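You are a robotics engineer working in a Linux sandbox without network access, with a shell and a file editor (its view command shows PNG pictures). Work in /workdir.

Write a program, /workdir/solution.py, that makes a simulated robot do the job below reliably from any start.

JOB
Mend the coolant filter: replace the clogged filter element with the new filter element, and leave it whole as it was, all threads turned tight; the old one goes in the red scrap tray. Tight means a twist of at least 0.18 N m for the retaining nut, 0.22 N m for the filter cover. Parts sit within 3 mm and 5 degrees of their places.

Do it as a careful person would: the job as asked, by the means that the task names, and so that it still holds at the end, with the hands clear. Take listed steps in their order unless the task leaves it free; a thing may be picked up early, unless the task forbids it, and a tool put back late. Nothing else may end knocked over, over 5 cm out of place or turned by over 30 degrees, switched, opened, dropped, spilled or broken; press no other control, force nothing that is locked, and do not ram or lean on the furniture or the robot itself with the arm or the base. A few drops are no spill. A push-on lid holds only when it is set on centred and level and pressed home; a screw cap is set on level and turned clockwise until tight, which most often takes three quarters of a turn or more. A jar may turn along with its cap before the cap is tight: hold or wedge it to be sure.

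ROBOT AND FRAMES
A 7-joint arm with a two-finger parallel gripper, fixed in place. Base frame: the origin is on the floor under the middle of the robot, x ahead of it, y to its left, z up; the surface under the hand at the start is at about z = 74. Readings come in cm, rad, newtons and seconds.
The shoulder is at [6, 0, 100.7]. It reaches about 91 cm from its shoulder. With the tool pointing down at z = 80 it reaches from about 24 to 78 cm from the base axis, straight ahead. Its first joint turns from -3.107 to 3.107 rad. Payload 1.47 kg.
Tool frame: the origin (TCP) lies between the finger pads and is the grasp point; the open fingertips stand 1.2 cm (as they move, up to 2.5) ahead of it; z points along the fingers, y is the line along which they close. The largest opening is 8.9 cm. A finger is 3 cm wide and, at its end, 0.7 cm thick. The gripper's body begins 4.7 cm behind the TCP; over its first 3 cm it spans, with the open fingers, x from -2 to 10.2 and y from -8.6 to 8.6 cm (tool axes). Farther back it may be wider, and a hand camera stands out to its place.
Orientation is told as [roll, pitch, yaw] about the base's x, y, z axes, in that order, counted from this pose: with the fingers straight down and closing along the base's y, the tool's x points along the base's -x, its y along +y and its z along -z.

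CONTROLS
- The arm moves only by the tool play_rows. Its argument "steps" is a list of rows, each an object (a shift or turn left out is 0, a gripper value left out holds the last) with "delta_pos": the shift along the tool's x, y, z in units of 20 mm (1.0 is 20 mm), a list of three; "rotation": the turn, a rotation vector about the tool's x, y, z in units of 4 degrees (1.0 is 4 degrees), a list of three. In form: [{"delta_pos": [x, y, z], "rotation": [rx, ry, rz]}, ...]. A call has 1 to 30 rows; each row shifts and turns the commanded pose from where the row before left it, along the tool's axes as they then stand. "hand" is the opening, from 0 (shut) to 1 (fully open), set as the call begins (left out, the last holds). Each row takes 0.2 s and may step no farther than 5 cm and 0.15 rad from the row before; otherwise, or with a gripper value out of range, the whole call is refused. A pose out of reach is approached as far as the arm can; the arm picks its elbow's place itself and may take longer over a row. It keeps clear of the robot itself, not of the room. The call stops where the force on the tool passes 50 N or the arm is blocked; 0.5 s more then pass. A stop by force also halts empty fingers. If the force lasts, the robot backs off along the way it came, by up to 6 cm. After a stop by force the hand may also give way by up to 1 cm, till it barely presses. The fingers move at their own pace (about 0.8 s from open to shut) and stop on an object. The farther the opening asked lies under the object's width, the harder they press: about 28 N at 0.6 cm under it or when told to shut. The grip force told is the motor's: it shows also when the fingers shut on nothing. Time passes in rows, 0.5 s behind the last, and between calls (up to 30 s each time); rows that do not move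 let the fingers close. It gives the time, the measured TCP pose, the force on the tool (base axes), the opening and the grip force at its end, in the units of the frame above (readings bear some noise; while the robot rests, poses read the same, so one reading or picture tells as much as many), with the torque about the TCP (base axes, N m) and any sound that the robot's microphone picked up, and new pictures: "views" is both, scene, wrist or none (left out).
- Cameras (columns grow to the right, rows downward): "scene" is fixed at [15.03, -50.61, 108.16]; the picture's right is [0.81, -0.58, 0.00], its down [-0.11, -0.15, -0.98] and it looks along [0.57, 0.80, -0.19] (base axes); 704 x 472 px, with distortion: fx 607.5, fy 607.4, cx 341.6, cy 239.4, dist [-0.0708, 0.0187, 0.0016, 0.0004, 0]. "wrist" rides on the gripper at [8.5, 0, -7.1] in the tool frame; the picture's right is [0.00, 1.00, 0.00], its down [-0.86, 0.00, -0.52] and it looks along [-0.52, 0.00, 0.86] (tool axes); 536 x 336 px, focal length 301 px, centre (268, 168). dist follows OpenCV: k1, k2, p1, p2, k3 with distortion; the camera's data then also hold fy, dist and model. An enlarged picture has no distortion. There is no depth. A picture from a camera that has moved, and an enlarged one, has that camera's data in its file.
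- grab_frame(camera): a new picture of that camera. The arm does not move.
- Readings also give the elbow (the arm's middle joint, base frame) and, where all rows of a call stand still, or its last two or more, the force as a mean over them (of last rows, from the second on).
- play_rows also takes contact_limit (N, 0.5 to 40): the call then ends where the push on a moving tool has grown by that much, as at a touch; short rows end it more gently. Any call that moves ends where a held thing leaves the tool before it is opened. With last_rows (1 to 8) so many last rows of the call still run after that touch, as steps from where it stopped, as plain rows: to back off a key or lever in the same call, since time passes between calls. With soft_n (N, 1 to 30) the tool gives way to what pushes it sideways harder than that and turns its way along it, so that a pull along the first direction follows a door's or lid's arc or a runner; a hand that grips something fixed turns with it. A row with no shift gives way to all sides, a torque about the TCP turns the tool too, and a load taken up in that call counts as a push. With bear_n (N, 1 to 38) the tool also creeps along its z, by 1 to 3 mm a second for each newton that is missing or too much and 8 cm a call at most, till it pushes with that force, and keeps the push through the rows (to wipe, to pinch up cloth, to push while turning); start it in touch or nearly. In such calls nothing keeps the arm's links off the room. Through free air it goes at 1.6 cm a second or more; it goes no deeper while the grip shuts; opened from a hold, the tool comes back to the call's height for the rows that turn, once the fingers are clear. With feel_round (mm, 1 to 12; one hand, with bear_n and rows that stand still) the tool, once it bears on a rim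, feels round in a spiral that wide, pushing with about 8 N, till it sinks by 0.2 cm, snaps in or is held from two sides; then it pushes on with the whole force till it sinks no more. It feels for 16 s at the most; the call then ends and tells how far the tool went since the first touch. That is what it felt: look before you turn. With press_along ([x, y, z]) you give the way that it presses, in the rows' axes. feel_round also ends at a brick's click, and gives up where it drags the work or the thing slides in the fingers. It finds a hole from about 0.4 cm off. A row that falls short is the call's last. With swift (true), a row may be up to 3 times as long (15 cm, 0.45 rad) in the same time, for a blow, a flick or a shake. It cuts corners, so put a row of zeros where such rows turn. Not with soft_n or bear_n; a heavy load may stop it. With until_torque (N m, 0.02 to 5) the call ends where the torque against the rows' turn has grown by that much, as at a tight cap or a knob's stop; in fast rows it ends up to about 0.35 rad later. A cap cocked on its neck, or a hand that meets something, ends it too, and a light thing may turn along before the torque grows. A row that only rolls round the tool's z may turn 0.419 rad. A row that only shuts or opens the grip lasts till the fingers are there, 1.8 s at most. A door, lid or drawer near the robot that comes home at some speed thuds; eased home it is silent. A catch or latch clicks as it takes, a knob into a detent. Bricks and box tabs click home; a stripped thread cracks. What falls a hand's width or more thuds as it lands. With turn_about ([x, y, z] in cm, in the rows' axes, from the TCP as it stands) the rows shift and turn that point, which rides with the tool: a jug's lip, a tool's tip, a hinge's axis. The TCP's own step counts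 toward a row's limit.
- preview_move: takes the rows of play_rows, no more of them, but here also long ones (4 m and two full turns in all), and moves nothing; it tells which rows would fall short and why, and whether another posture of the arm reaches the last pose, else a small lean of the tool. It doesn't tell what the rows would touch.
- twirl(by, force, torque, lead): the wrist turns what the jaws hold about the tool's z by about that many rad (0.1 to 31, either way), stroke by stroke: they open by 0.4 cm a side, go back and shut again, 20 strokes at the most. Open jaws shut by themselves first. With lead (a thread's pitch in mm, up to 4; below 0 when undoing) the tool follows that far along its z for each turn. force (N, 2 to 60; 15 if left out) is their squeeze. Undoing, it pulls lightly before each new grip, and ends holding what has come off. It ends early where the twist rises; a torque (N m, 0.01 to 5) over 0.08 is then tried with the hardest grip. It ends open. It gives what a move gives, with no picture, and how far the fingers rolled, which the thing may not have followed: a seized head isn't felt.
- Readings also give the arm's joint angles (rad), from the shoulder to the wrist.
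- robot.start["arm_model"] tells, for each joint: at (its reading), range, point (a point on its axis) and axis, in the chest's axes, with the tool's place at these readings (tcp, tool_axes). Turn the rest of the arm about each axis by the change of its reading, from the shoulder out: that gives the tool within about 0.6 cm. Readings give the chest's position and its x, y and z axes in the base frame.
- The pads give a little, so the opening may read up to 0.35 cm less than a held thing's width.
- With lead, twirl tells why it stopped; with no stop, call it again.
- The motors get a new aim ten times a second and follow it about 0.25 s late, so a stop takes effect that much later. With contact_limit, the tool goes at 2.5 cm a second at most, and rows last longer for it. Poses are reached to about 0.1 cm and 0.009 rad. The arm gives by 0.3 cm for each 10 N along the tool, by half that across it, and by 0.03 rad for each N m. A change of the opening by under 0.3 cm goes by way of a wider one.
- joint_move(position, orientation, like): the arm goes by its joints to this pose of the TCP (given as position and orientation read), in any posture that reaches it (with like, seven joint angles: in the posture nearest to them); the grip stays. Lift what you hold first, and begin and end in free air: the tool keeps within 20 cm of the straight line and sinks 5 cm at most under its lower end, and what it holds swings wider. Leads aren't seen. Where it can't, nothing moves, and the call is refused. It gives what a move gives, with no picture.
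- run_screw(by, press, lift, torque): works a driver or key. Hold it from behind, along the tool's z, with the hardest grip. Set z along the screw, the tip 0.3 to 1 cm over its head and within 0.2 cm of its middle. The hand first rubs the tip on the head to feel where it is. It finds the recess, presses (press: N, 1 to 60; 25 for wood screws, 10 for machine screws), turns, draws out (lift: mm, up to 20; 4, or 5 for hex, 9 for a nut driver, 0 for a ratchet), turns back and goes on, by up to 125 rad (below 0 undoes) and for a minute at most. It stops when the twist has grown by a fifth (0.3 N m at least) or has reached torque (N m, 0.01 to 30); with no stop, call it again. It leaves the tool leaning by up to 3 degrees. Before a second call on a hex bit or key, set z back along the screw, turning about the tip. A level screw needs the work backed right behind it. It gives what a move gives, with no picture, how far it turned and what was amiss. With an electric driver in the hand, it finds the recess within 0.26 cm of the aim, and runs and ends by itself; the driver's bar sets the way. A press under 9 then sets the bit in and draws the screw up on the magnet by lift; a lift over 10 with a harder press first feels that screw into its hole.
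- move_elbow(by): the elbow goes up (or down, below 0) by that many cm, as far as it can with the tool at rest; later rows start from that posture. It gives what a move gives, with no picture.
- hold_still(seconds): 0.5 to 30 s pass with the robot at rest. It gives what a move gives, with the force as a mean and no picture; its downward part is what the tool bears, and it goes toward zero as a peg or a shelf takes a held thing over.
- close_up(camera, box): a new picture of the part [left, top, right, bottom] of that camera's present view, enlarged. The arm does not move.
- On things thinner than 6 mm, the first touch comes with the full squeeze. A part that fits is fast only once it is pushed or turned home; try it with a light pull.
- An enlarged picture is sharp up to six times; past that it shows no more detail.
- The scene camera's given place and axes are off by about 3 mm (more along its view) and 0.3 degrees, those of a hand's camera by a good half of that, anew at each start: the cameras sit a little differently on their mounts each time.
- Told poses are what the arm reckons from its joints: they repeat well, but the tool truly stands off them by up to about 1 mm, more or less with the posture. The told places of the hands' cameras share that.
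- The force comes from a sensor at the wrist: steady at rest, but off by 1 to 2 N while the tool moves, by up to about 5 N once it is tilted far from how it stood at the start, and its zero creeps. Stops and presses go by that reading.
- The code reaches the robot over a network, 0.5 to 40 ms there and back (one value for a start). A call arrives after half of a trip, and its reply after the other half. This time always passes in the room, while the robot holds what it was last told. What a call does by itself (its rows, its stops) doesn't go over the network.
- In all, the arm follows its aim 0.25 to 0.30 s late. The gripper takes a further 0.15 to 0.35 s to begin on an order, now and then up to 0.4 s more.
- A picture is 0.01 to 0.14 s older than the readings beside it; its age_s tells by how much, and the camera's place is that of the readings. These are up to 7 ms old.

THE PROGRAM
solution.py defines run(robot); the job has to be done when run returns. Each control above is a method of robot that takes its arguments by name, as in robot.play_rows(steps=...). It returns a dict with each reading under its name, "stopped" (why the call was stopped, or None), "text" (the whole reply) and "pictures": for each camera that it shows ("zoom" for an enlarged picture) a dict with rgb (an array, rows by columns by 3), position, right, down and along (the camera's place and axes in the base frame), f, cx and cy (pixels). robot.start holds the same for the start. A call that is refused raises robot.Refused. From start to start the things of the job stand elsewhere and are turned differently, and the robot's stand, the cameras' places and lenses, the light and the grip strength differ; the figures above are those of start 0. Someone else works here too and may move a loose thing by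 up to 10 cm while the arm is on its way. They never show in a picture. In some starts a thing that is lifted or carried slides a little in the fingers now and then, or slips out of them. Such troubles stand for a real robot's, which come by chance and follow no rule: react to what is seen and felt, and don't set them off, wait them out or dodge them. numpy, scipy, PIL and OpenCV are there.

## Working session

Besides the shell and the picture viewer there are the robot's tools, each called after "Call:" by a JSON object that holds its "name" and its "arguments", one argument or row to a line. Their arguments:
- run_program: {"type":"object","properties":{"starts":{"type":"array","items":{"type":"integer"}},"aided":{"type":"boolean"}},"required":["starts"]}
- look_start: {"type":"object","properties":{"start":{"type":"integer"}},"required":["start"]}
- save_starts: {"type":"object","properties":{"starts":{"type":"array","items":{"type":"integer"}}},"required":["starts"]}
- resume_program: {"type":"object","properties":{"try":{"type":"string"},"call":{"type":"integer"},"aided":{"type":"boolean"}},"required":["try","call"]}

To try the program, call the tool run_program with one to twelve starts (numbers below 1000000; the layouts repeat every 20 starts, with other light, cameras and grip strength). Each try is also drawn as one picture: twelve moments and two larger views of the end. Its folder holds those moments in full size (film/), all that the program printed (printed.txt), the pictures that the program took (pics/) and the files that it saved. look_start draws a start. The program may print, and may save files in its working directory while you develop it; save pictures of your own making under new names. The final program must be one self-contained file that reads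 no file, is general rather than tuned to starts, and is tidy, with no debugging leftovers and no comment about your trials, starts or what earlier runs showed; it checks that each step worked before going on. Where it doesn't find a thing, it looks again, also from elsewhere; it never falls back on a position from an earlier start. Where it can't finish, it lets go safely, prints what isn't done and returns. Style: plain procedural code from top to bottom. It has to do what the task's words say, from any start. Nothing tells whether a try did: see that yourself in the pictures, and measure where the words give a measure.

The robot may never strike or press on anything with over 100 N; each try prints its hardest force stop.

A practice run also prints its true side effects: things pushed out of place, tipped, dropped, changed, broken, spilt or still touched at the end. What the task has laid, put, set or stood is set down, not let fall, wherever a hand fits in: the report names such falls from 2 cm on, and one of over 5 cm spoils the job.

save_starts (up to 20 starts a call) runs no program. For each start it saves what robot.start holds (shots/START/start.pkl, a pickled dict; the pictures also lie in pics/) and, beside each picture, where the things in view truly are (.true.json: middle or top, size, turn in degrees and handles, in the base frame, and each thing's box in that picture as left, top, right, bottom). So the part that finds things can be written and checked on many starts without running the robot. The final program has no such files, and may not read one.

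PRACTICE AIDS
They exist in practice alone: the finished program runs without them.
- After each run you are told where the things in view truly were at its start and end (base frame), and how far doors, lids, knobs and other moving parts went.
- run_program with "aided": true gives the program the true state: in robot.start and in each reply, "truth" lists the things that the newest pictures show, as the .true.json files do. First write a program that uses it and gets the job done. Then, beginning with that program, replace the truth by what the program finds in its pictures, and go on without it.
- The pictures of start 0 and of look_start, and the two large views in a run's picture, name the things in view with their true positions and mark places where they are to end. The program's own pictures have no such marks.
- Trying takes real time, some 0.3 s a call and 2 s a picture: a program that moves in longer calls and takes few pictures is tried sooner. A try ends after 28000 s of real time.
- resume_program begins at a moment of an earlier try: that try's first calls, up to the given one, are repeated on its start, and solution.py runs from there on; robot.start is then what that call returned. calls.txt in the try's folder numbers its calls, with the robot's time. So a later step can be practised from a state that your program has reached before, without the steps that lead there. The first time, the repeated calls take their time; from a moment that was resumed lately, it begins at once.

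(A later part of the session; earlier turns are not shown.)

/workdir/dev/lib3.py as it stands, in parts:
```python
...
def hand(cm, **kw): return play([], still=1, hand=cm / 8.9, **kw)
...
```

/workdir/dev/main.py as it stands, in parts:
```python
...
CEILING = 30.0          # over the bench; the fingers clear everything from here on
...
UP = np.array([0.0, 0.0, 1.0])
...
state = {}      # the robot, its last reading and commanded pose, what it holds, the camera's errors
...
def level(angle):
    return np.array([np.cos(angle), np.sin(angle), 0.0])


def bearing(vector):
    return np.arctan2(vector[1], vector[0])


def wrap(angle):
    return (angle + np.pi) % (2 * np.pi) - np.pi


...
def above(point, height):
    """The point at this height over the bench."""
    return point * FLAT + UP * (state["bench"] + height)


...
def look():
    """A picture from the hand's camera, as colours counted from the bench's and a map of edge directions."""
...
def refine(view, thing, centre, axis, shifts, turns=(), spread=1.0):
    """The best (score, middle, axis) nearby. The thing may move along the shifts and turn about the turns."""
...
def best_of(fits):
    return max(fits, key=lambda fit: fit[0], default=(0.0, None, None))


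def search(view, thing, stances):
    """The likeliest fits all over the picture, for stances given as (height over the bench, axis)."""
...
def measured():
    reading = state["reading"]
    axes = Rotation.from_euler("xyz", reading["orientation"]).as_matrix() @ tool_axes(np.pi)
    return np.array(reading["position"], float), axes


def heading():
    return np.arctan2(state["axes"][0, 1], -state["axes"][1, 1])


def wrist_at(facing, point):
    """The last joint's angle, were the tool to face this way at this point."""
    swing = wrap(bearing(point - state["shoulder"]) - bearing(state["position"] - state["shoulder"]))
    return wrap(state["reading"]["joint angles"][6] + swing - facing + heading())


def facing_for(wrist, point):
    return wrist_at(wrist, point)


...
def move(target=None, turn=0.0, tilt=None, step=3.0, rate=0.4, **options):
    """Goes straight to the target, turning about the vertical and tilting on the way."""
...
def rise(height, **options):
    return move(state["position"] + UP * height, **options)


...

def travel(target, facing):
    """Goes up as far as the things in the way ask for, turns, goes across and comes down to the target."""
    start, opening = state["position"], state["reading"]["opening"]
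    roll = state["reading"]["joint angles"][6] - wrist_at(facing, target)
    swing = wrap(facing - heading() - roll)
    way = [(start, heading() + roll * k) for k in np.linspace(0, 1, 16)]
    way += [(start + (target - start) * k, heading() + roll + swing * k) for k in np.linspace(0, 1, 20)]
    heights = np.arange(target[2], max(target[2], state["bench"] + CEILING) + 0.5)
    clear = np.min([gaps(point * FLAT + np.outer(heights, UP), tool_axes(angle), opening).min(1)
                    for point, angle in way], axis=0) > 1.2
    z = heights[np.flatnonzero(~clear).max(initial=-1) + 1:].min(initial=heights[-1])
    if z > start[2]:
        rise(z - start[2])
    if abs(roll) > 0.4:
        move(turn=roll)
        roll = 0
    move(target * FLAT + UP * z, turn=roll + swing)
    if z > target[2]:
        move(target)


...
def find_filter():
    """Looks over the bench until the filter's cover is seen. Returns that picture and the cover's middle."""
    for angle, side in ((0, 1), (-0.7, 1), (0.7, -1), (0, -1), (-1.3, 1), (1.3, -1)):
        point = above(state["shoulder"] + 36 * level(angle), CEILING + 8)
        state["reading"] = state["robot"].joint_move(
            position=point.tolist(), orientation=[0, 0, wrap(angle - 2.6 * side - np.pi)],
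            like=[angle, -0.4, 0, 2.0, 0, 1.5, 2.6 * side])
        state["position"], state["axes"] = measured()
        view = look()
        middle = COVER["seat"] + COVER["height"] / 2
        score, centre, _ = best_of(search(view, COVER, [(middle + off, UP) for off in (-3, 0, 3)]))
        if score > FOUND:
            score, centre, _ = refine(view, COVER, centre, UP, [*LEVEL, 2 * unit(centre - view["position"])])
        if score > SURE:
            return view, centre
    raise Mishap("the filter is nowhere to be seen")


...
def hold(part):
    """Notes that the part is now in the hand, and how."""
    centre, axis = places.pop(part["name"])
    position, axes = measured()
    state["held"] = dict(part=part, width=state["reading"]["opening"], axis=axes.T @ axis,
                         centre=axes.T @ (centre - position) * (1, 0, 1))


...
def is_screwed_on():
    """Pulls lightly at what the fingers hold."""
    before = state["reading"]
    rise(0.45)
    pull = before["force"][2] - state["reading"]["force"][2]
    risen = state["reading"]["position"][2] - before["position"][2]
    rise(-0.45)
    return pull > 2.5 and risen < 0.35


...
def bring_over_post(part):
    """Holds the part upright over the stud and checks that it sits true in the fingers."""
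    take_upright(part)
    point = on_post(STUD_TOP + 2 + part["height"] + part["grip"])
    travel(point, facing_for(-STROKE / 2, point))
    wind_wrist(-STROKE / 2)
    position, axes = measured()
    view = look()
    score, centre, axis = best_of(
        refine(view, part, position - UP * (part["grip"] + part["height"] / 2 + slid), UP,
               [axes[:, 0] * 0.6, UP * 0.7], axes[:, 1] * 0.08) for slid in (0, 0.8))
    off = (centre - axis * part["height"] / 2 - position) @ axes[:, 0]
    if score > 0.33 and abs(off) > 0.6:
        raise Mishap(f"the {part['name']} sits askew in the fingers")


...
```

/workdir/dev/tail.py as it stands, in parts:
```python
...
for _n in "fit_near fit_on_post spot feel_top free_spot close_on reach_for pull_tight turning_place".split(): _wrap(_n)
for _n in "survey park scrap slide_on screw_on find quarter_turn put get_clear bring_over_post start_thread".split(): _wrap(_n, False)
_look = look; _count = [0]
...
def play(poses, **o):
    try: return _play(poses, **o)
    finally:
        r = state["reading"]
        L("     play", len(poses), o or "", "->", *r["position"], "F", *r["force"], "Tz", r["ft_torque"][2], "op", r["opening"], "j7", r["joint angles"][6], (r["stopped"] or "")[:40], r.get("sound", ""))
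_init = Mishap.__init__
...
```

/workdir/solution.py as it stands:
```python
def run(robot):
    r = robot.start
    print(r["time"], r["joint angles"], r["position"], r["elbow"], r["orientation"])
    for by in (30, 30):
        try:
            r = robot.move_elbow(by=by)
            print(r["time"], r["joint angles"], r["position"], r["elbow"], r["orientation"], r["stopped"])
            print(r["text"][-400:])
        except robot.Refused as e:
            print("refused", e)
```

View /workdir/dev/m.png

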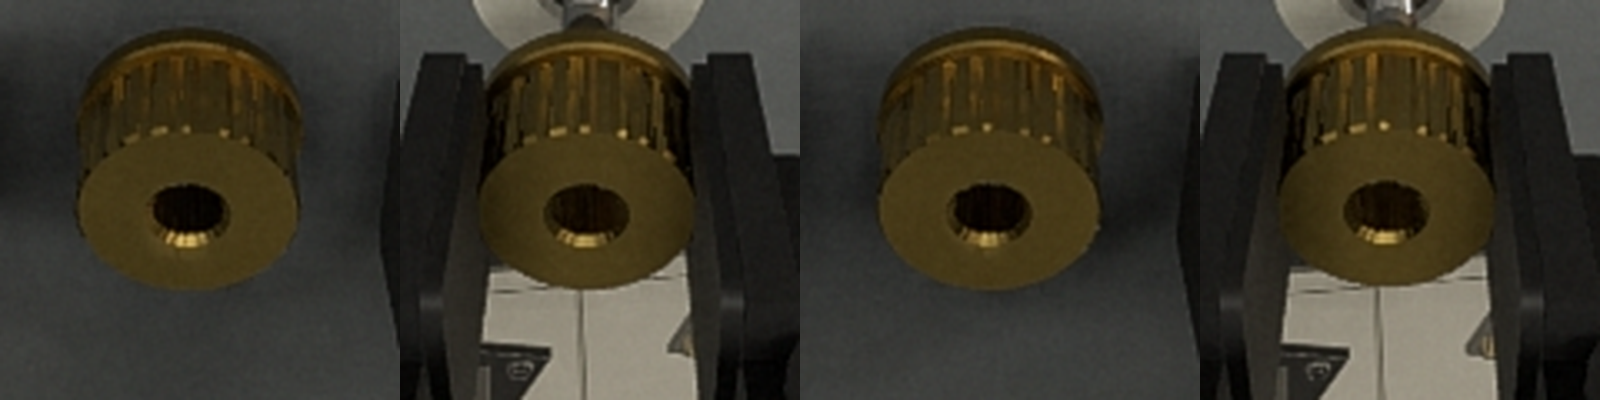

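```bash
cd /workdir && python3 - <<'E'
import re
s=open('dev/main.py').read()
def rep(a,b,n=1):
    global s
    assert s.count(a)==n,(s.count(a),a)
    s=s.replace(a,b)
rep('''    """Pulls lightly at what the fingers hold."""
    before = state["reading"]
    rise(0.45)
    pull = before["force"][2] - state["reading"]["force"][2]
    risen = state["reading"]["position"][2] - before["position"][2]
    rise(-0.45)
    return pull > 2.5 and risen < 0.35
''','''    """Pulls lightly at what the fingers hold. A part that comes along stays lifted."""
    before = state["reading"]
    rise(0.45)
    pull = before["force"][2] - state["reading"]["force"][2]
    risen = state["reading"]["position"][2] - before["position"][2]
    holds = pull > 2.5 and risen < 0.35
    if holds:
        rise(-0.45)
    return holds
''')
rep('''    score, centre, axis = best_of(
        refine(view, part, position - UP * (part["grip"] + part["height"] / 2 + slid), UP,
               [axes[:, 0] * 0.6, UP * 0.7], axes[:, 1] * 0.08) for slid in (0, 0.8))
    off = (centre - axis * part["height"] / 2 - position) @ axes[:, 0]
    if score > 0.33 and abs(off) > 0.6:
''','''    middles = [position - UP * (part["grip"] + part["height"] / 2 + slid) for slid in (0, 0.8)]
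    straight = best_of(refine(view, part, middle, UP, [axes[:, 0] * 0.1, UP * 0.7]) for middle in middles)[0]
    score, centre, axis = best_of(refine(view, part, middle, UP, [axes[:, 0] * 0.6, UP * 0.7], axes[:, 1] * 0.08)
                                  for middle in middles)
    off = (centre - axis * part["height"] / 2 - position) @ axes[:, 0]
    if score > max(0.33, straight + 0.1) and abs(off) > 0.6:
''')
rep('''def travel(target, facing):
    """Goes up as far as the things in the way ask for, turns, goes across and comes down to the target."""
    start, opening''','''def take_posture(angle, wrist):
    """Goes by the joints to a place high up at this bearing, with the elbow straight over the line to the hand."""
    point = above(state["shoulder"] + 36 * level(angle), CEILING + 8)
    state["reading"] = state["robot"].joint_move(
        position=point.tolist(), orientation=[0, 0, wrap(angle - wrist - np.pi)],
        like=[angle, -0.4, 0, 2.0, 0, 1.5, wrist])
    state["position"], state["axes"] = measured()


def untwist_arm():
    """The elbow wanders sideways as the arm works, until the first joint runs out of travel."""
    move(above(state["position"], CEILING + 14))
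    take_posture(bearing(state["position"] - state["shoulder"]), np.clip(state["reading"]["joint angles"][6], -2, 2))


def travel(target, facing):
    """Goes up as far as the things in the way ask for, turns, goes across and comes down to the target."""
    if abs(state["reading"]["joint angles"][0] + swing_to(target)) > 2.7:
        untwist_arm()
    start, opening''')
rep('''def wrist_at(facing, point):
    """The last joint's angle, were the tool to face this way at this point."""
    swing = wrap(bearing(point - state["shoulder"]) - bearing(state["position"] - state["shoulder"]))
    return wrap(state["reading"]["joint angles"][6] + swing - facing + heading())


def facing_for(wrist, point):
    return wrist_at(wrist, point)
''','''def swing_to(point):
    """How far the arm swings about the shoulder on its way to the point."""
    return wrap(bearing(point - state["shoulder"]) - bearing(state["position"] - state["shoulder"]))


def wrist_at(facing, point):
    """The last joint's angle, were the tool to face this way at this point."""
    return wrap(state["reading"]["joint angles"][6] + swing_to(point) + heading() - facing)


def facing_for(wrist, point):
    """The way that the tool faces at this point when the last joint stands at this angle."""
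    return wrap(wrist_at(0, point) - wrist)
''')
rep('''        point = above(state["shoulder"] + 36 * level(angle), CEILING + 8)
        state["reading"] = state["robot"].joint_move(
            position=point.tolist(), orientation=[0, 0, wrap(angle - 2.6 * side - np.pi)],
            like=[angle, -0.4, 0, 2.0, 0, 1.5, 2.6 * side])
        state["position"], state["axes"] = measured()
        view = look()
        middle =''','''        take_posture(angle, 2.6 * side)
        view = look()
        middle =''')
open('dev/main.py','w').write(s)
t=open('dev/tail.py').read()
t=t.replace('''"j7", r["joint angles"][6],''','''"j", np.array(r["joint angles"]),''').replace('get_clear bring_over_post','get_clear untwist_arm bring_over_post')
open('dev/tail.py','w').write(t)
E
cat dev/main.py dev/tail.py > solution.py; python3 -c "import solution" ; rm -f log.txt
```

```text
(no output)
```

Call:
{"name": "run_program", "arguments": {
  "starts": [8,1,4,7,9,11]
}}

```text
start 8: the program ran to its end; ended at 257 s after 154 calls; force stops 0; side effects: filter old is still touched; picture: runs/023_start8/film.png
truly, at the start (base frame, cm): filter element middle [23.5, -48.1, 77.6], turned 158.0 degrees; retaining nut middle [47.4, -40.3, 86.1], turned -135.0 degrees; filter cover middle [47.4, -40.3, 83.5], turned -135.0 degrees; clogged filter element middle [47.4, -40.3, 81.6], turned -135.0 degrees; red scrap tray top [67.9, -21.2, 74.4], turned -135.0 degrees
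truly, at the end (base frame, cm): filter element middle [23.5, -48.1, 77.6], turned 158.0 degrees; retaining nut middle [46.5, -17.3, 74.9], turned 3.0 degrees; filter cover middle [36.4, -29.3, 79.5], turned -142.0 degrees; clogged filter element middle [65.7, -20.3, 104.8], turned -108.0 degrees; red scrap tray top [67.9, -21.2, 74.4], turned -135.0 degrees; scrap tray middle [67.9, -21.2, 75.7], turned -135.0 degrees; leaflet middle [66.9, -54.2, 87.3], turned -126.0 degrees
[253] MISHAP the arm was held up
[254] MISHAP the arm was held up
[254] MISHAP the arm was held up
[255] MISHAP the arm was held up
[256] MISHAP the arm was held up
Stopped: the arm was held up. Not done: put the clogged element in the scrap tray; fit the new element; screw the nut tight; screw the cover tight.
[257] MISHAP the arm was held up
The hand could not be withdrawn: the arm was held up.

start 1: the program ran to its end; ended at 557 s after 305 calls; force stops 0; side effects: none; picture: runs/023_start1/film.png
truly, at the start (base frame, cm): filter element middle [45.5, -13.7, 77.6], turned -73.0 degrees; retaining nut middle [57.0, 5.0, 86.1], turned -90.0 degrees; filter cover middle [57.0, 5.0, 83.5], turned -90.0 degrees; clogged filter element middle [57.0, 5.0, 81.6], turned -90.0 degrees; red scrap tray top [58.0, 33.0, 74.4], turned -90.0 degrees; scrap tray middle [58.0, 33.0, 75.7], turned -90.0 degrees
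truly, at the end (base frame, cm): filter element middle [57.0, 5.0, 81.6], turned -63.0 degrees; retaining nut middle [57.0, 5.0, 86.1], turned 27.0 degrees; filter cover middle [57.0, 5.0, 83.5], turned -166.0 degrees; clogged filter element middle [58.4, 32.9, 78.0], turned -62.0 degrees; red scrap tray top [58.0, 33.0, 74.4], turned -90.0 degrees; leaflet middle [83.4, 1.3, 87.3], turned -103.0 degrees; scrap tray middle [58.0, 33.0, 75.7], turned -90.0 degrees

start 4: the program ran to its end; ended at 549 s after 306 calls; force stops 0; side effects: none; picture: runs/023_start4/film.png
truly, at the start (base frame, cm): filter element middle [44.1, -5.6, 77.6], turned -171.0 degrees; retaining nut middle [57.0, 0.0, 86.1], turned -90.0 degrees; filter cover middle [57.0, 0.0, 83.5], turned -90.0 degrees; clogged filter element middle [57.0, 0.0, 81.6], turned -90.0 degrees; red scrap tray top [58.0, 28.0, 74.4], turned -90.0 degrees
truly, at the end (base frame, cm): filter element middle [56.9, 0.0, 81.6], turned -176.0 degrees; retaining nut middle [57.0, 0.0, 86.1], turned 16.0 degrees; filter cover middle [57.0, 0.0, 83.5], turned -159.0 degrees; clogged filter element middle [58.2, 27.9, 78.0], turned -62.0 degrees; red scrap tray top [58.0, 28.0, 74.4], turned -90.0 degrees; leaflet middle [84.7, 5.2, 87.3], turned -98.0 degrees; scrap tray middle [58.0, 28.0, 75.7], turned -90.0 degrees

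start 7: the program ran to its end; ended at 805 s after 506 calls; force stops 0; side effects: none; picture: runs/023_start7/film.png
truly, at the start (base frame, cm): filter element middle [49.8, -27.7, 77.6], turned 45.0 degrees; retaining nut middle [57.0, 0.0, 86.1], turned -90.0 degrees; filter cover middle [57.0, 0.0, 83.5], turned -90.0 degrees; clogged filter element middle [57.0, 0.0, 81.6], turned -90.0 degrees
truly, at the end (base frame, cm): filter element middle [57.0, 0.1, 81.6], turned -24.0 degrees; retaining nut middle [57.0, 0.0, 86.1], turned 29.0 degrees; filter cover middle [57.0, 0.0, 83.5], turned -178.0 degrees; clogged filter element middle [58.4, 27.9, 78.0], turned -63.0 degrees; red scrap tray top [58.0, 28.0, 74.4], turned -90.0 degrees; leaflet middle [84.2, -0.9, 87.3], turned -78.0 degrees; scrap tray middle [58.0, 28.0, 75.7], turned -90.0 degrees
[260] MISHAP the new element slipped out of the fingers
[282] reach failed new element dz 1.23 was ([ 43.64 -49.76  76.03],[0.27 0.96 0.  ]) now -
[429] MISHAP the retaining nut slipped out of the fingers
[475] MISHAP the retaining nut slipped out of the fingers
[494] reach failed retaining nut dz 3.86 was ([ 41.9  -23.58  74.93],[0. 0. 1.]) now ([ 35.68 -19.58  74.93],[0. 0. 1.])
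[537] MISHAP the retaining nut slipped out of the fingers

start 9: the program ran to its end; ended at 627 s after 364 calls; force stops 0; side effects: none; picture: runs/023_start9/film.png
truly, at the start (base frame, cm): filter element middle [65.7, -13.4, 77.6], turned 47.0 degrees; retaining nut middle [57.0, 0.0, 86.1], turned -90.0 degrees; filter cover middle [57.0, 0.0, 83.5], turned -90.0 degrees; clogged filter element middle [57.0, 0.0, 81.6], turned -90.0 degrees; red scrap tray top [58.0, 28.0, 74.4], turned -90.0 degrees; scrap tray middle [58.0, 28.0, 75.7], turned -90.0 degrees
truly, at the end (base frame, cm): filter element middle [57.0, 0.0, 81.6], turned -114.0 degrees; retaining nut middle [57.0, 0.0, 86.1], turned 24.0 degrees; filter cover middle [57.0, 0.0, 83.5], turned 156.0 degrees; clogged filter element middle [58.3, 27.8, 78.0], turned -69.0 degrees; red scrap tray top [58.0, 28.0, 74.4], turned -90.0 degrees; leaflet middle [83.0, 10.2, 87.3], turned -95.0 degrees; scrap tray middle [58.0, 28.0, 75.7], turned -90.0 degrees
[254] MISHAP the new element slipped out of the fingers

start 11: the program ran to its end; ended at 560 s after 312 calls; force stops 0; side effects: none; picture: runs/023_start11/film.png
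truly, at the start (base frame, cm): filter element middle [51.5, -19.7, 77.6], turned 113.0 degrees; retaining nut middle [57.0, 5.0, 86.1], turned -90.0 degrees; filter cover middle [57.0, 5.0, 83.5], turned -90.0 degrees; clogged filter element middle [57.0, 5.0, 81.6], turned -90.0 degrees; red scrap tray top [58.0, 33.0, 74.4], turned -90.0 degrees
truly, at the end (base frame, cm): filter element middle [57.0, 5.0, 81.6], turned -46.0 degrees; retaining nut middle [57.0, 5.0, 86.1], turned 18.0 degrees; filter cover middle [57.0, 5.0, 83.5], turned -165.0 degrees; clogged filter element middle [58.0, 33.2, 78.0], turned -60.0 degrees; red scrap tray top [58.0, 33.0, 74.4], turned -90.0 degrees; leaflet middle [81.0, 12.0, 87.3], turned -81.0 degrees; scrap tray middle [58.0, 33.0, 75.7], turned -90.0 degrees
[252] reach failed new element dz 6.31 was ([ 51.54 -19.65  77.57],[0. 0. 1.]) now -
```

```bash
cd /workdir && grep "play \|^\[[0-9]*\] >" runs/023_start8/log.txt | awk '{print}' | sed -E 's/F -?[0-9.]+ -?[0-9.]+ -?[0-9.]+ Tz -?[0-9.]+//; s/\{.hand.: [0-9.]+\}/H/' | grep -v " H " | cut -c1-150 | awk 'NR<28 || NR>95'
```

```text
[0] > survey
[12]      play 9  -> 47.62 -40.58 103.28  op 8.88 j [-0.74  0.38 -0.04  1.36  0.01  1.41  2.4 ]  
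[14]      play 1  -> 47.62 -40.68 103.79  op 8.88 j [-0.74  0.38 -0.04  1.34  0.01  1.43  2.4 ]  
[16]      play 5  -> 47.68 -40.59 103.91  op 8.88 j [-0.92  0.38  0.19  1.35 -0.08  1.42  0.85]  
[16]      play 1  -> 47.2 -40.4 103.86  op 8.88 j [-0.92  0.36  0.19  1.38 -0.07  1.41  0.85]  
[18]      play 5  -> 47.2 -40.45 103.83  op 8.88 j [-1.05  0.37  0.35  1.38 -0.13  1.42 -0.77]  
[19]      play 1  -> 47.24 -40.41 103.83  op 8.88 j [-1.05  0.37  0.35  1.38 -0.13  1.42 -0.76]  
[20]      play 1  -> 47.24 -40.41 103.83  op 8.88 j [-1.05  0.37  0.35  1.38 -0.13  1.42 -0.76]  
[21]      play 5  -> 47.29 -40.44 103.92  op 8.88 j [-1.23  0.41  0.6   1.37 -0.23  1.43 -2.34]  
[22]      play 1  -> 47.31 -40.42 103.91  op 8.88 j [-1.23  0.41  0.6   1.37 -0.23  1.43 -2.34]  
[24]      play 4  -> 47.34 -40.33 93.82  op 8.88 j [-1.25  0.45  0.59  1.61 -0.26  1.17 -2.17]  
[26]      play 1  -> 47.34 -40.34 93.84  op 8.88 j [-1.25  0.45  0.59  1.61 -0.26  1.17 -2.17]  
[28]      play 6  -> 47.28 -40.43 93.84  op 8.88 j [-0.99  0.4   0.26  1.61 -0.11  1.15 -0.1 ]  
[29]      play 1  -> 47.31 -40.31 93.86  op 8.88 j [-0.99  0.4   0.26  1.62 -0.11  1.15 -0.1 ]  
[30]      play 1  -> 47.31 -40.31 93.85  op 8.88 j [-0.99  0.4   0.26  1.62 -0.11  1.15 -0.1 ]  
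[31]      play 6  -> 47.29 -40.32 93.85  op 8.88 j [-0.72  0.38 -0.06  1.62  0.02  1.13  2.11]  
[32]      play 1  -> 47.28 -40.32 93.87  op 8.88 j [-0.72  0.38 -0.06  1.63  0.02  1.13  2.11]  
[33]      play 1  -> 47.32 -40.37 92.91  op 8.88 j [-0.72  0.39 -0.06  1.64  0.03  1.11  2.1 ]  
[38]      play 27 {'contact_limit': 2} -> 47.33 -40.35 91.67  op 1.6 j [-0.72  0.4  -0.06  1.66  0.03  1.08  2.1 ] stopped in row 15: the force on the
[39]      play 2  -> 47.34 -40.34 94.89  op 1.6 j [-0.72  0.38 -0.07  1.61  0.03  1.16  2.1 ]  
[39] > park filter cover
[49]      play 4  -> 47.35 -40.36 92.96  op 7.6 j [-0.66  0.4  -0.13  1.62  0.06  1.13  2.48]  
[52]      play 10 {'contact_limit': 4} -> 47.34 -40.34 87.99  op 7.6 j [-0.66  0.45 -0.14  1.7   0.07  1.    2.47]  
[54]      play 1  -> 47.33 -40.33 87.99  op 7.16 j [-0.65  0.44 -0.14  1.71  0.07  0.99  2.5 ]  
[59]      play 13  -> 47.38 -40.24 88.21  op 5.76 j [-1.35  0.54  0.7   1.7  -0.39  1.05 -2.2 ]  
[60]      play 1  -> 47.38 -40.24 88.21  op 5.76 j [-1.35  0.54  0.7   1.7  -0.39  1.05 -2.2 ]  
[60]      play 1  -> 47.38 -40.24 88.21  op 5.76 j [-1.35  0.54  0.7   1.7  -0.39  1.05 -2.2 ]  
[228]      play 2  -> 46.43 -17.37 90.53  op 5.8 j [-2.01 -0.56  1.48  2.22  0.63  1.08 -2.48]  
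[232]      play 13  -> 46.44 -17.42 90.5  op 5.8 j [-2.23 -1.4   1.26  2.13  1.26  1.74  2.15]  
[234]      play 8  -> 47.53 -40.27 90.51  op 5.8 j [-2.97 -1.31  1.44  1.57  1.3   1.7   2.36]  
[235]      play 1  -> 47.46 -40.29 89.61  op 5.8 j [-2.96 -1.32  1.45  1.59  1.31  1.68  2.35]  
[237]      play 10 {'contact_limit': 4} -> 47.54 -40.27 84.58  op 5.8 j [-2.95 -1.39  1.52  1.64  1.38  1.61  2.34]  
[240]      play 1  -> 47.54 -40.27 84.58  op 5.4 j [-2.95 -1.39  1.51  1.64  1.38  1.62  2.5 ]  
[246]      play 21 {'contact_limit': 10} -> 47.47 -40.32 94.79  op 4.0 j [-2.99 -1.25  1.39  1.51  1.26  1.76  2.53]  
[247]      play 1  -> 47.47 -40.27 96.12  op 4.0 j [-3.   -1.23  1.38  1.48  1.25  1.78  2.54]  
[250]      play 10  -> 67.14 -21.05 96.06  op 4.0 j [-2.85 -1.25  1.46  1.06  1.34  1.82  2.67]  
[251]      play 1  -> 67.13 -21.08 94.1  op 4.0 j [-2.82 -1.28  1.47  1.11  1.34  1.79  2.65]  
[251] > put [ 67.71 -21.63  77.61]
[251] > untwist_arm
[253]      play 9  -> 66.79 -21.0 105.62  op 4.0 j [-3.08 -1.04  1.64  0.65  1.19  1.95  2.84]  
[253] > get_clear
[254]      play 2  -> 66.66 -20.87 106.22  op 4.0 j [-3.05 -1.03  1.62  0.68  1.18  1.94  2.83]  
[254] > get_clear
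[254]      play 2  -> 66.41 -20.71 106.71  op 4.0 j [-3.05 -1.03  1.62  0.69  1.18  1.95  2.82]  
[254] > get_clear
[255]      play 2  -> 66.28 -20.63 107.01  op 4.0 j [-3.05 -1.02  1.61  0.68  1.18  1.95  2.82]  
[255] > get_clear
[256]      play 2  -> 66.02 -20.54 107.47  op 4.0 j [-3.05 -1.01  1.61  0.68  1.17  1.96  2.82]  
[256] > get_clear
[257]      play 2  -> 65.87 -20.5 107.76  op 4.0 j [-3.04 -1.01  1.61  0.68  1.17  1.96  2.82]  
```

```bash
cd /workdir && for s in 1 4 7 9 11; do echo "== $s"; python3 - <<E
import re,numpy as np
J=[];T=[]
for l in open("runs/023_start$s/log.txt"):
    m=re.search(r"^\[(\d+)\].*-> (\S+) (\S+) (\S+) F .* j \[(.*?)\]",l)
    if m:
        j=np.array(m.group(5).split(),float); az=np.arctan2(float(m.group(3)),float(m.group(2))-6)
        J.append(np.r_[j,j[0]-az]);T.append(int(m.group(1)))
J=np.array(J); print("min",J.min(0).round(2)); print("max",J.max(0).round(2))
E
grep -c untwist runs/023_start$s/log.txt; done
```

```text
== 1
min [-2.47 -1.55 -1.98  1.12 -1.46  0.64 -2.74 -2.57]
max [2.24 0.78 2.45 2.61 1.   2.06 3.06 2.14]
1
== 4
min [-2.59 -1.52 -2.03  1.16 -1.44  0.56 -2.69 -2.59]
max [2.13 0.76 2.51 2.57 0.95 1.99 3.07 2.23]
1
== 7
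min [-2.6  -1.32 -2.56  1.04 -1.35  0.44 -2.71 -2.6 ]
max [2.52 1.28 2.5  2.66 1.48 1.85 2.6  2.76]
1
== 9
min [-2.58 -0.86 -1.26  1.14 -1.34  0.49 -2.75 -2.58]
max [1.1  0.84 2.5  2.61 0.91 1.78 2.71 1.1 ]
1
== 11
min [-2.84 -1.24 -2.52  0.57 -0.94  0.61 -2.79 -2.74]
max [2.62 1.02 2.52 2.6  1.22 2.14 2.86 2.52]
1
```

```bash
cd /workdir && grep "play \|^\[[0-9]*\] >" runs/023_start8/log.txt | sed -E 's/F -?[0-9.]+ -?[0-9.]+ -?[0-9.]+ Tz -?[0-9.]+//; s/\{.hand.: [0-9.]+\}/H/; s/stopped.*//' | grep -v " H \|play 1 " | cut -c1-130 | awk 'NR>12 && NR<62'
```

```text
[52]      play 10 {'contact_limit': 4} -> 47.34 -40.34 87.99  op 7.6 j [-0.66  0.45 -0.14  1.7   0.07  1.    2.47]  
[59]      play 13  -> 47.38 -40.24 88.21  op 5.76 j [-1.35  0.54  0.7   1.7  -0.39  1.05 -2.2 ]  
[64]      play 12  -> 47.31 -40.4 88.19  op 7.16 j [-0.68  0.44 -0.11  1.7   0.06  1.    2.22]  
[70]      play 13  -> 47.38 -40.26 88.36  op 5.76 j [-1.38  0.55  0.74  1.7  -0.41  1.05 -2.49]  
[76]      play 13  -> 47.38 -40.35 88.35  op 7.16 j [-0.7   0.44 -0.09  1.7   0.05  1.01  2.21]  
[81]      play 13  -> 47.39 -40.3 88.5  op 5.84 j [-1.39  0.55  0.74  1.69 -0.42  1.06 -2.5 ]  
[87]      play 13  -> 47.33 -40.38 88.53  op 7.24 j [-0.72  0.44 -0.07  1.7   0.04  1.01  2.21]  
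[92]      play 13  -> 47.39 -40.32 88.69  op 5.84 j [-1.37  0.55  0.73  1.69 -0.4   1.06 -2.51]  
[99]      play 13  -> 47.32 -40.41 88.58  op 7.24 j [-0.7   0.44 -0.08  1.7   0.05  1.01  2.19]  
[104]      play 13  -> 47.33 -40.33 88.82  op 5.76 j [-1.39  0.55  0.76  1.69 -0.42  1.07 -2.51]  
[109]      play 18 {'contact_limit': 10} -> 47.38 -40.3 98.19  op 5.76 j [-1.38  0.47  0.78  1.52 -0.34  1.29 -2.56]  
[109] > put [ 36.35 -29.38  74.11]
[112]      play 6  -> 36.37 -29.32 99.96  op 5.76 j [-1.63 -0.26  0.79  2.13  0.19  1.2  -2.93]  
[113]      play 5  -> 36.41 -29.27 86.92  op 5.76 j [-1.59 -0.02  0.82  2.36  0.02  0.8  -2.78]  
[118]      play 20 {'contact_limit': 3} -> 36.38 -29.3 83.96  op 5.76 j [-1.57  0.06  0.8   2.39 -0.07  0.7  -2.71] 
[121]      play 3  -> 36.37 -29.3 92.99  op 7.76 j [-1.54 -0.16  0.75  2.28  0.13  0.98 -2.87]  
[121] > park retaining nut
[126]      play 14  -> 36.38 -29.35 93.28  op 4.49 j [-2.34 -0.81  1.31  2.21  0.81  1.3   1.98]  
[128]      play 6  -> 47.32 -40.47 93.2  op 4.49 j [-3.   -0.87  1.8   1.56  0.85  1.41  2.1 ]  
[131]      play 10 {'contact_limit': 4} -> 47.3 -40.44 88.22  op 4.49 j [-3.   -0.93  1.85  1.63  0.92  1.32  2.07]  
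[133]      play 2  -> 47.28 -40.42 88.27  op 4.08 j [-2.98 -0.98  1.79  1.63  0.98  1.36  2.48]  
[138]      play 13  -> 47.19 -40.41 88.36  op 2.6 j [-3.06 -0.78  2.    1.66  0.75  1.21 -2.42]  
[144]      play 13  -> 47.29 -40.36 88.37  op 4.04 j [-2.96 -1.27  1.52  1.61  1.26  1.61  2.3 ]  
[148]      play 13  -> 47.22 -40.38 88.44  op 2.68 j [-3.06 -0.78  2.    1.65  0.75  1.22 -2.5 ]  
[154]      play 13  -> 47.27 -40.41 88.43  op 4.12 j [-2.96 -1.28  1.52  1.61  1.27  1.61  2.29]  
[159]      play 13  -> 47.25 -40.4 88.52  op 2.64 j [-3.07 -0.78  2.01  1.65  0.74  1.22 -2.5 ]  
[165]      play 13  -> 47.31 -40.4 88.53  op 4.04 j [-2.96 -1.28  1.51  1.61  1.27  1.61  2.3 ]  
[170]      play 13  -> 47.25 -40.41 88.61  op 2.68 j [-3.06 -0.78  2.    1.65  0.75  1.23 -2.5 ]  
[176]      play 13  -> 47.31 -40.38 88.64  op 4.12 j [-2.96 -1.28  1.51  1.6   1.27  1.62  2.3 ]  
[180]      play 13  -> 47.23 -40.41 88.72  op 2.6 j [-3.05 -0.8   1.98  1.64  0.77  1.24 -2.51]  
[186]      play 13  -> 47.32 -40.44 88.8  op 4.04 j [-2.96 -1.28  1.5   1.6   1.27  1.62  2.31]  
[191]      play 13  -> 47.21 -40.45 88.85  op 2.68 j [-3.05 -0.8   1.98  1.64  0.77  1.24 -2.5 ]  
[197]      play 13  -> 47.3 -40.45 88.88  op 4.12 j [-2.96 -1.28  1.5   1.59  1.28  1.64  2.31]  
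[202]      play 13  -> 47.21 -40.43 88.95  op 2.6 j [-3.04 -0.81  1.96  1.64  0.78  1.25 -2.5 ]  
[208]      play 13  -> 47.28 -40.45 88.98  op 4.04 j [-2.96 -1.29  1.49  1.6   1.28  1.64  2.31]  
[212]      play 13  -> 47.26 -40.42 89.02  op 2.68 j [-3.04 -0.81  1.96  1.64  0.78  1.25 -2.5 ]  
[214]      play 4 {'contact_limit': 10} -> 47.32 -40.46 91.26  op 2.68 j [-3.04 -0.78  1.94  1.61  0.75  1.29 -2.48]  
[214] > put [ 46.35 -17.38  74.11]
[218]      play 8  -> 46.4 -17.39 92.05  op 2.68 j [-2.   -0.59  1.43  2.19  0.65  1.14 -2.5 ]  
[219]      play 4  -> 46.35 -17.39 80.01  op 2.68 j [-2.29 -0.63  1.86  2.29  0.86  0.86 -2.61]  
[224]      play 20 {'contact_limit': 3} -> 46.37 -17.51 77.13  op 2.68 j [-2.37 -0.68  1.97  2.29  0.93  0.81 -2.65] 
[226]      play 3  -> 46.38 -17.44 86.12  op 4.72 j [-2.12 -0.58  1.63  2.26  0.71  0.98 -2.52]  
[226] > scrap clogged element
[228]      play 2  -> 46.43 -17.37 90.53  op 5.8 j [-2.01 -0.56  1.48  2.22  0.63  1.08 -2.48]  
[232]      play 13  -> 46.44 -17.42 90.5  op 5.8 j [-2.23 -1.4   1.26  2.13  1.26  1.74  2.15]  
[234]      play 8  -> 47.53 -40.27 90.51  op 5.8 j [-2.97 -1.31  1.44  1.57  1.3   1.7   2.36]  
[237]      play 10 {'contact_limit': 4} -> 47.54 -40.27 84.58  op 5.8 j [-2.95 -1.39  1.52  1.64  1.38  1.61  2.34]  
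[246]      play 21 {'contact_limit': 10} -> 47.47 -40.32 94.79  op 4.0 j [-2.99 -1.25  1.39  1.51  1.26  1.76  2.53]  
[250]      play 10  -> 67.14 -21.05 96.06  op 4.0 j [-2.85 -1.25  1.46  1.06  1.34  1.82  2.67]  
```

```bash
cd /workdir && awk '$2>120 && $2<129' runs/023_start8/calls.txt; cat > solution.py <<'E'
import numpy as np
from scipy.spatial.transform import Rotation
def show(t, r):
    print(t, r["time"], r["joint angles"], r["position"], r["elbow"], r["orientation"], r["stopped"], [l for l in r["text"].split("\n") if "reach" in l or "elbow" in l and "[" not in l])
def run(robot):
    r = robot.start
    show("start", r)
    show("up", robot.move_elbow(by=30))
    show("still", robot.play_rows(steps=[{}]))
    show("up", robot.move_elbow(by=30))
    show("roll", robot.play_rows(steps=[{"rotation":[0,0,-5.5]}]*12))
    show("up", robot.move_elbow(by=30))
    show("still", robot.play_rows(steps=[{}]))
    show("up", robot.move_elbow(by=5))
    show("roll", robot.play_rows(steps=[{"rotation":[0,0,5.5]}]*12))
    show("up", robot.move_elbow(by=5))
    show("up", robot.move_elbow(by=5))
    show("up", robot.move_elbow(by=5))
E
```

```text
72 120.6 s play_rows
73 120.6 s grab_frame
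74 122.1 s play_rows
75 123.0 s play_rows
76 126.4 s play_rows
77 128.2 s play_rows
```

Call:
{"name": "resume_program", "arguments": {
  "try": "023_start8",
  "call": 76
}}

```text
start 8: the program ran to its end; ended at 141 s after 11 calls; force stops 0; side effects: none; picture: runs/024_start8/film.png
truly, at the start (base frame, cm): filter element middle [23.5, -48.1, 77.6], turned 158.0 degrees; retaining nut middle [47.4, -40.3, 86.1], turned -135.0 degrees; filter cover middle [47.4, -40.3, 83.5], turned -135.0 degrees; clogged filter element middle [47.4, -40.3, 81.6], turned -135.0 degrees; red scrap tray top [67.9, -21.2, 74.4], turned -135.0 degrees
truly, at the end (base frame, cm): filter element middle [23.5, -48.1, 77.6], turned 158.0 degrees; retaining nut middle [47.4, -40.3, 86.1], turned -135.0 degrees; filter cover middle [36.4, -29.3, 79.5], turned -142.0 degrees; clogged filter element middle [47.4, -40.3, 81.6], turned -135.0 degrees; scrap tray middle [67.9, -21.2, 75.7], turned -135.0 degrees; leaflet middle [66.9, -54.2, 87.3], turned -126.0 degrees
start 126.4 [-2.335, -0.808, 1.314, 2.211, 0.812, 1.302, 1.977] [36.39, -29.34, 93.27] [23.71, 11.08, 121.9] [-0.002, 0.0, -0.236] None []
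up 127.7 [-1.976, -0.302, 1.141, 2.267, 0.323, 1.026, 2.346] [36.39, -29.28, 93.27] [13.0, 4.2, 129.3] [-0.001, -0.002, -0.227] None ['out of reach, approached as far as the arm can: row 1']
still 128.5 [-1.977, -0.304, 1.143, 2.265, 0.325, 1.026, 2.346] [36.38, -29.28, 93.29] [12.98, 4.29, 129.29] [-0.001, -0.002, -0.227] None []
up 129.5 [-1.784, -0.208, 0.974, 2.264, 0.208, 1.009, 2.438] [36.4, -29.33, 93.34] [10.9, 2.2, 130.0] [0.006, 0.0, -0.229] None ['out of reach, approached as far as the arm can: row 1']
roll 132.5 [-1.304, -0.134, 0.52, 2.269, 0.079, 0.991, -2.066] [36.39, -29.33, 93.35] [8.7, 0.09, 130.29] [-0.002, 0.0, -1.904] None []
up 133.4 [-1.304, -0.136, 0.522, 2.271, 0.079, 0.991, -2.065] [36.36, -29.27, 93.33] [8.69, 0.19, 130.29] [-0.002, -0.001, -1.908] None ['out of reach, approached as far as the arm can: row 1']
still 134.2 [-1.304, -0.136, 0.522, 2.271, 0.079, 0.991, -2.063] [36.36, -29.27, 93.32] [8.69, 0.19, 130.29] [-0.002, -0.001, -1.908] None []
up 135.1 [-1.304, -0.136, 0.522, 2.271, 0.079, 0.991, -2.063] [36.37, -29.27, 93.33] [8.69, 0.19, 130.29] [-0.002, -0.001, -1.908] None ['out of reach, approached as far as the arm can: row 1']
roll 138.1 [-1.792, -0.216, 0.983, 2.269, 0.213, 1.005, 2.436] [36.36, -29.35, 93.3] [11.0, 2.39, 129.9] [0.0, 0.0, -0.232] None []
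up 139.0 [-1.792, -0.211, 0.983, 2.265, 0.209, 1.009, 2.435] [36.36, -29.36, 93.31] [11.01, 2.3, 130.0] [0.004, 0.002, -0.229] None ['out of reach, approached as far as the arm can: row 1']
up 139.9 [-1.792, -0.211, 0.983, 2.265, 0.209, 1.009, 2.435] [36.36, -29.36, 93.31] [11.01, 2.3, 130.0] [0.004, 0.002, -0.229] None ['out of reach, approached as far as the arm can: row 1']
up 140.8 [-1.792, -0.211, 0.983, 2.265, 0.209, 1.009, 2.435] [36.36, -29.36, 93.31] [11.01, 2.3, 130.0] [0.004, 0.002, -0.229] None ['out of reach, approached as far as the arm can: row 1']
```

```bash
cd /workdir && cat > dev/fk.py <<'E'
import numpy as np
from scipy.spatial.transform import Rotation as R
from scipy.optimize import least_squares
M={'at': [1.42279, -0.98576, -0.80058, 2.08933, -0.66392, 1.79996, -2.41327], 'point': [[6.0, 0.0, 0.0], [6.0, 0.0, 0.0], [2.4, -24.16, 16.18], [6.42, -22.72, 19.23], [33.43, -5.05, 33.07], [33.43, -5.05, 33.07], [39.14, 0.01, 23.4]], 'axis': [[0.0, 0.0, 1.0], [-0.9891, 0.1474, 0.0], [-0.1229, -0.8246, 0.5522], [-0.6303, 0.4947, 0.5984], [0.7267, 0.6471, 0.2306], [-0.6647, 0.7471, -0.0016], [0.0036, 0.0011, -1.0]], 'tcp': [39.2, 0.03, 8.42], 'tool_axes': [[-1.0, 0.0013, -0.0036], [0.0013, 1.0, 0.0011], [0.0036, 0.0011, -1.0]]}
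def fk(q):
    p=np.array(M['tcp']);A=np.array(M['tool_axes']).T
    for i in range(6,-1,-1):
        r=R.from_rotvec(np.array(M['axis'][i])*(q[i]-M['at'][i])).as_matrix();c=np.array(M['point'][i])
        p=c+r@(p-c);A=r@A
    return p+[0,0,100.7],A
def neutral(p,w):
    az=np.arctan2(p[1],p[0]-6)
    def f(x):
        pp,A=fk([az,x[0],0,x[1],0,x[2],w]);return np.r_[pp-p,10*(A[:,2]-[0,0,-1])]
    x=least_squares(f,[0,2,1]).x
    return np.array([az,x[0],0,x[1],0,x[2],w])
if __name__=="__main__":
  for q in ([-1.38,0.47,0.78,1.52,-0.34,1.29,-2.56],[-1.54,-0.16,0.75,2.28,0.13,0.98,-2.87],[-0.8,.25,1.1,1.9,-.25,1.0,-2.5],[-2.34,-0.81,1.31,2.21,0.81,1.3,1.98],[-3.04,-0.78,1.94,1.61,0.75,1.29,-2.48],[-.6,.9,.6,1.0,-.5,1.3,2]):
    q=np.array(q);p,A=fk(q);n=neutral(p,q[6])
    P=np.array([np.r_[fk(q+(n-q)*k)[0]-p,fk(q+(n-q)*k)[0]+10*fk(q+(n-q)*k)[1][:,2]-p+[0,0,10]] for k in np.linspace(0,1,21)])
    print(p.round(1),n.round(2),"tcp",P[:,:3].min(0).round(1),P[:,:3].max(0).round(1),"foot",P[:,3:].min(0).round(1),P[:,3:].max(0).round(1))
E
python3 dev/fk.py
```

```text
[ 47.4 -40.4  98. ] [-0.77  0.36  0.    1.53  0.    1.25 -2.56] tcp [-0.   0.  -1.6] [0.  0.4 0. ] foot [-0.4 -0.  -1.6] [ 0.   0.6 -0. ]
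[ 36.4 -29.3  93. ] [-0.77 -0.11  0.    2.28  0.    0.98 -2.87] tcp [ 0. -0.  0.] [0.1 0.  0.5] foot [ 0.  -0.1 -0. ] [0.2 0.  0.5]
[58.5 11.8 97.6] [ 0.22  0.22  0.    1.74  0.    1.18 -2.5 ] tcp [-0.1 -0.3 -1.7] [0. 0. 0.] foot [-0.  -0.2 -1.7] [1.3 0.5 0.1]
[ 36.2 -29.7  93.4] [-0.78 -0.12  0.    2.27  0.    0.99  1.98] tcp [-0.1  0.   0. ] [0.9 1.9 9.9] foot [-0.  -0.1 -0. ] [ 2.1  1.  10.1]
[ 47.4 -40.4  91.3] [-0.77  0.41  0.    1.66  0.    1.07 -2.48] tcp [-2.4 -1.1  0. ] [ 2.7  5.1 29.2] foot [-0.  -1.4 -0. ] [ 4.7  2.5 30.3]
[ 72.3 -20.3  91. ] [-0.3   0.93  0.    0.81  0.    1.4   2.  ] tcp [-0.6 -0.5 -1.3] [0. 0. 0.] foot [-0.6 -0.6 -1.3] [0.6 0.  0. ]
```

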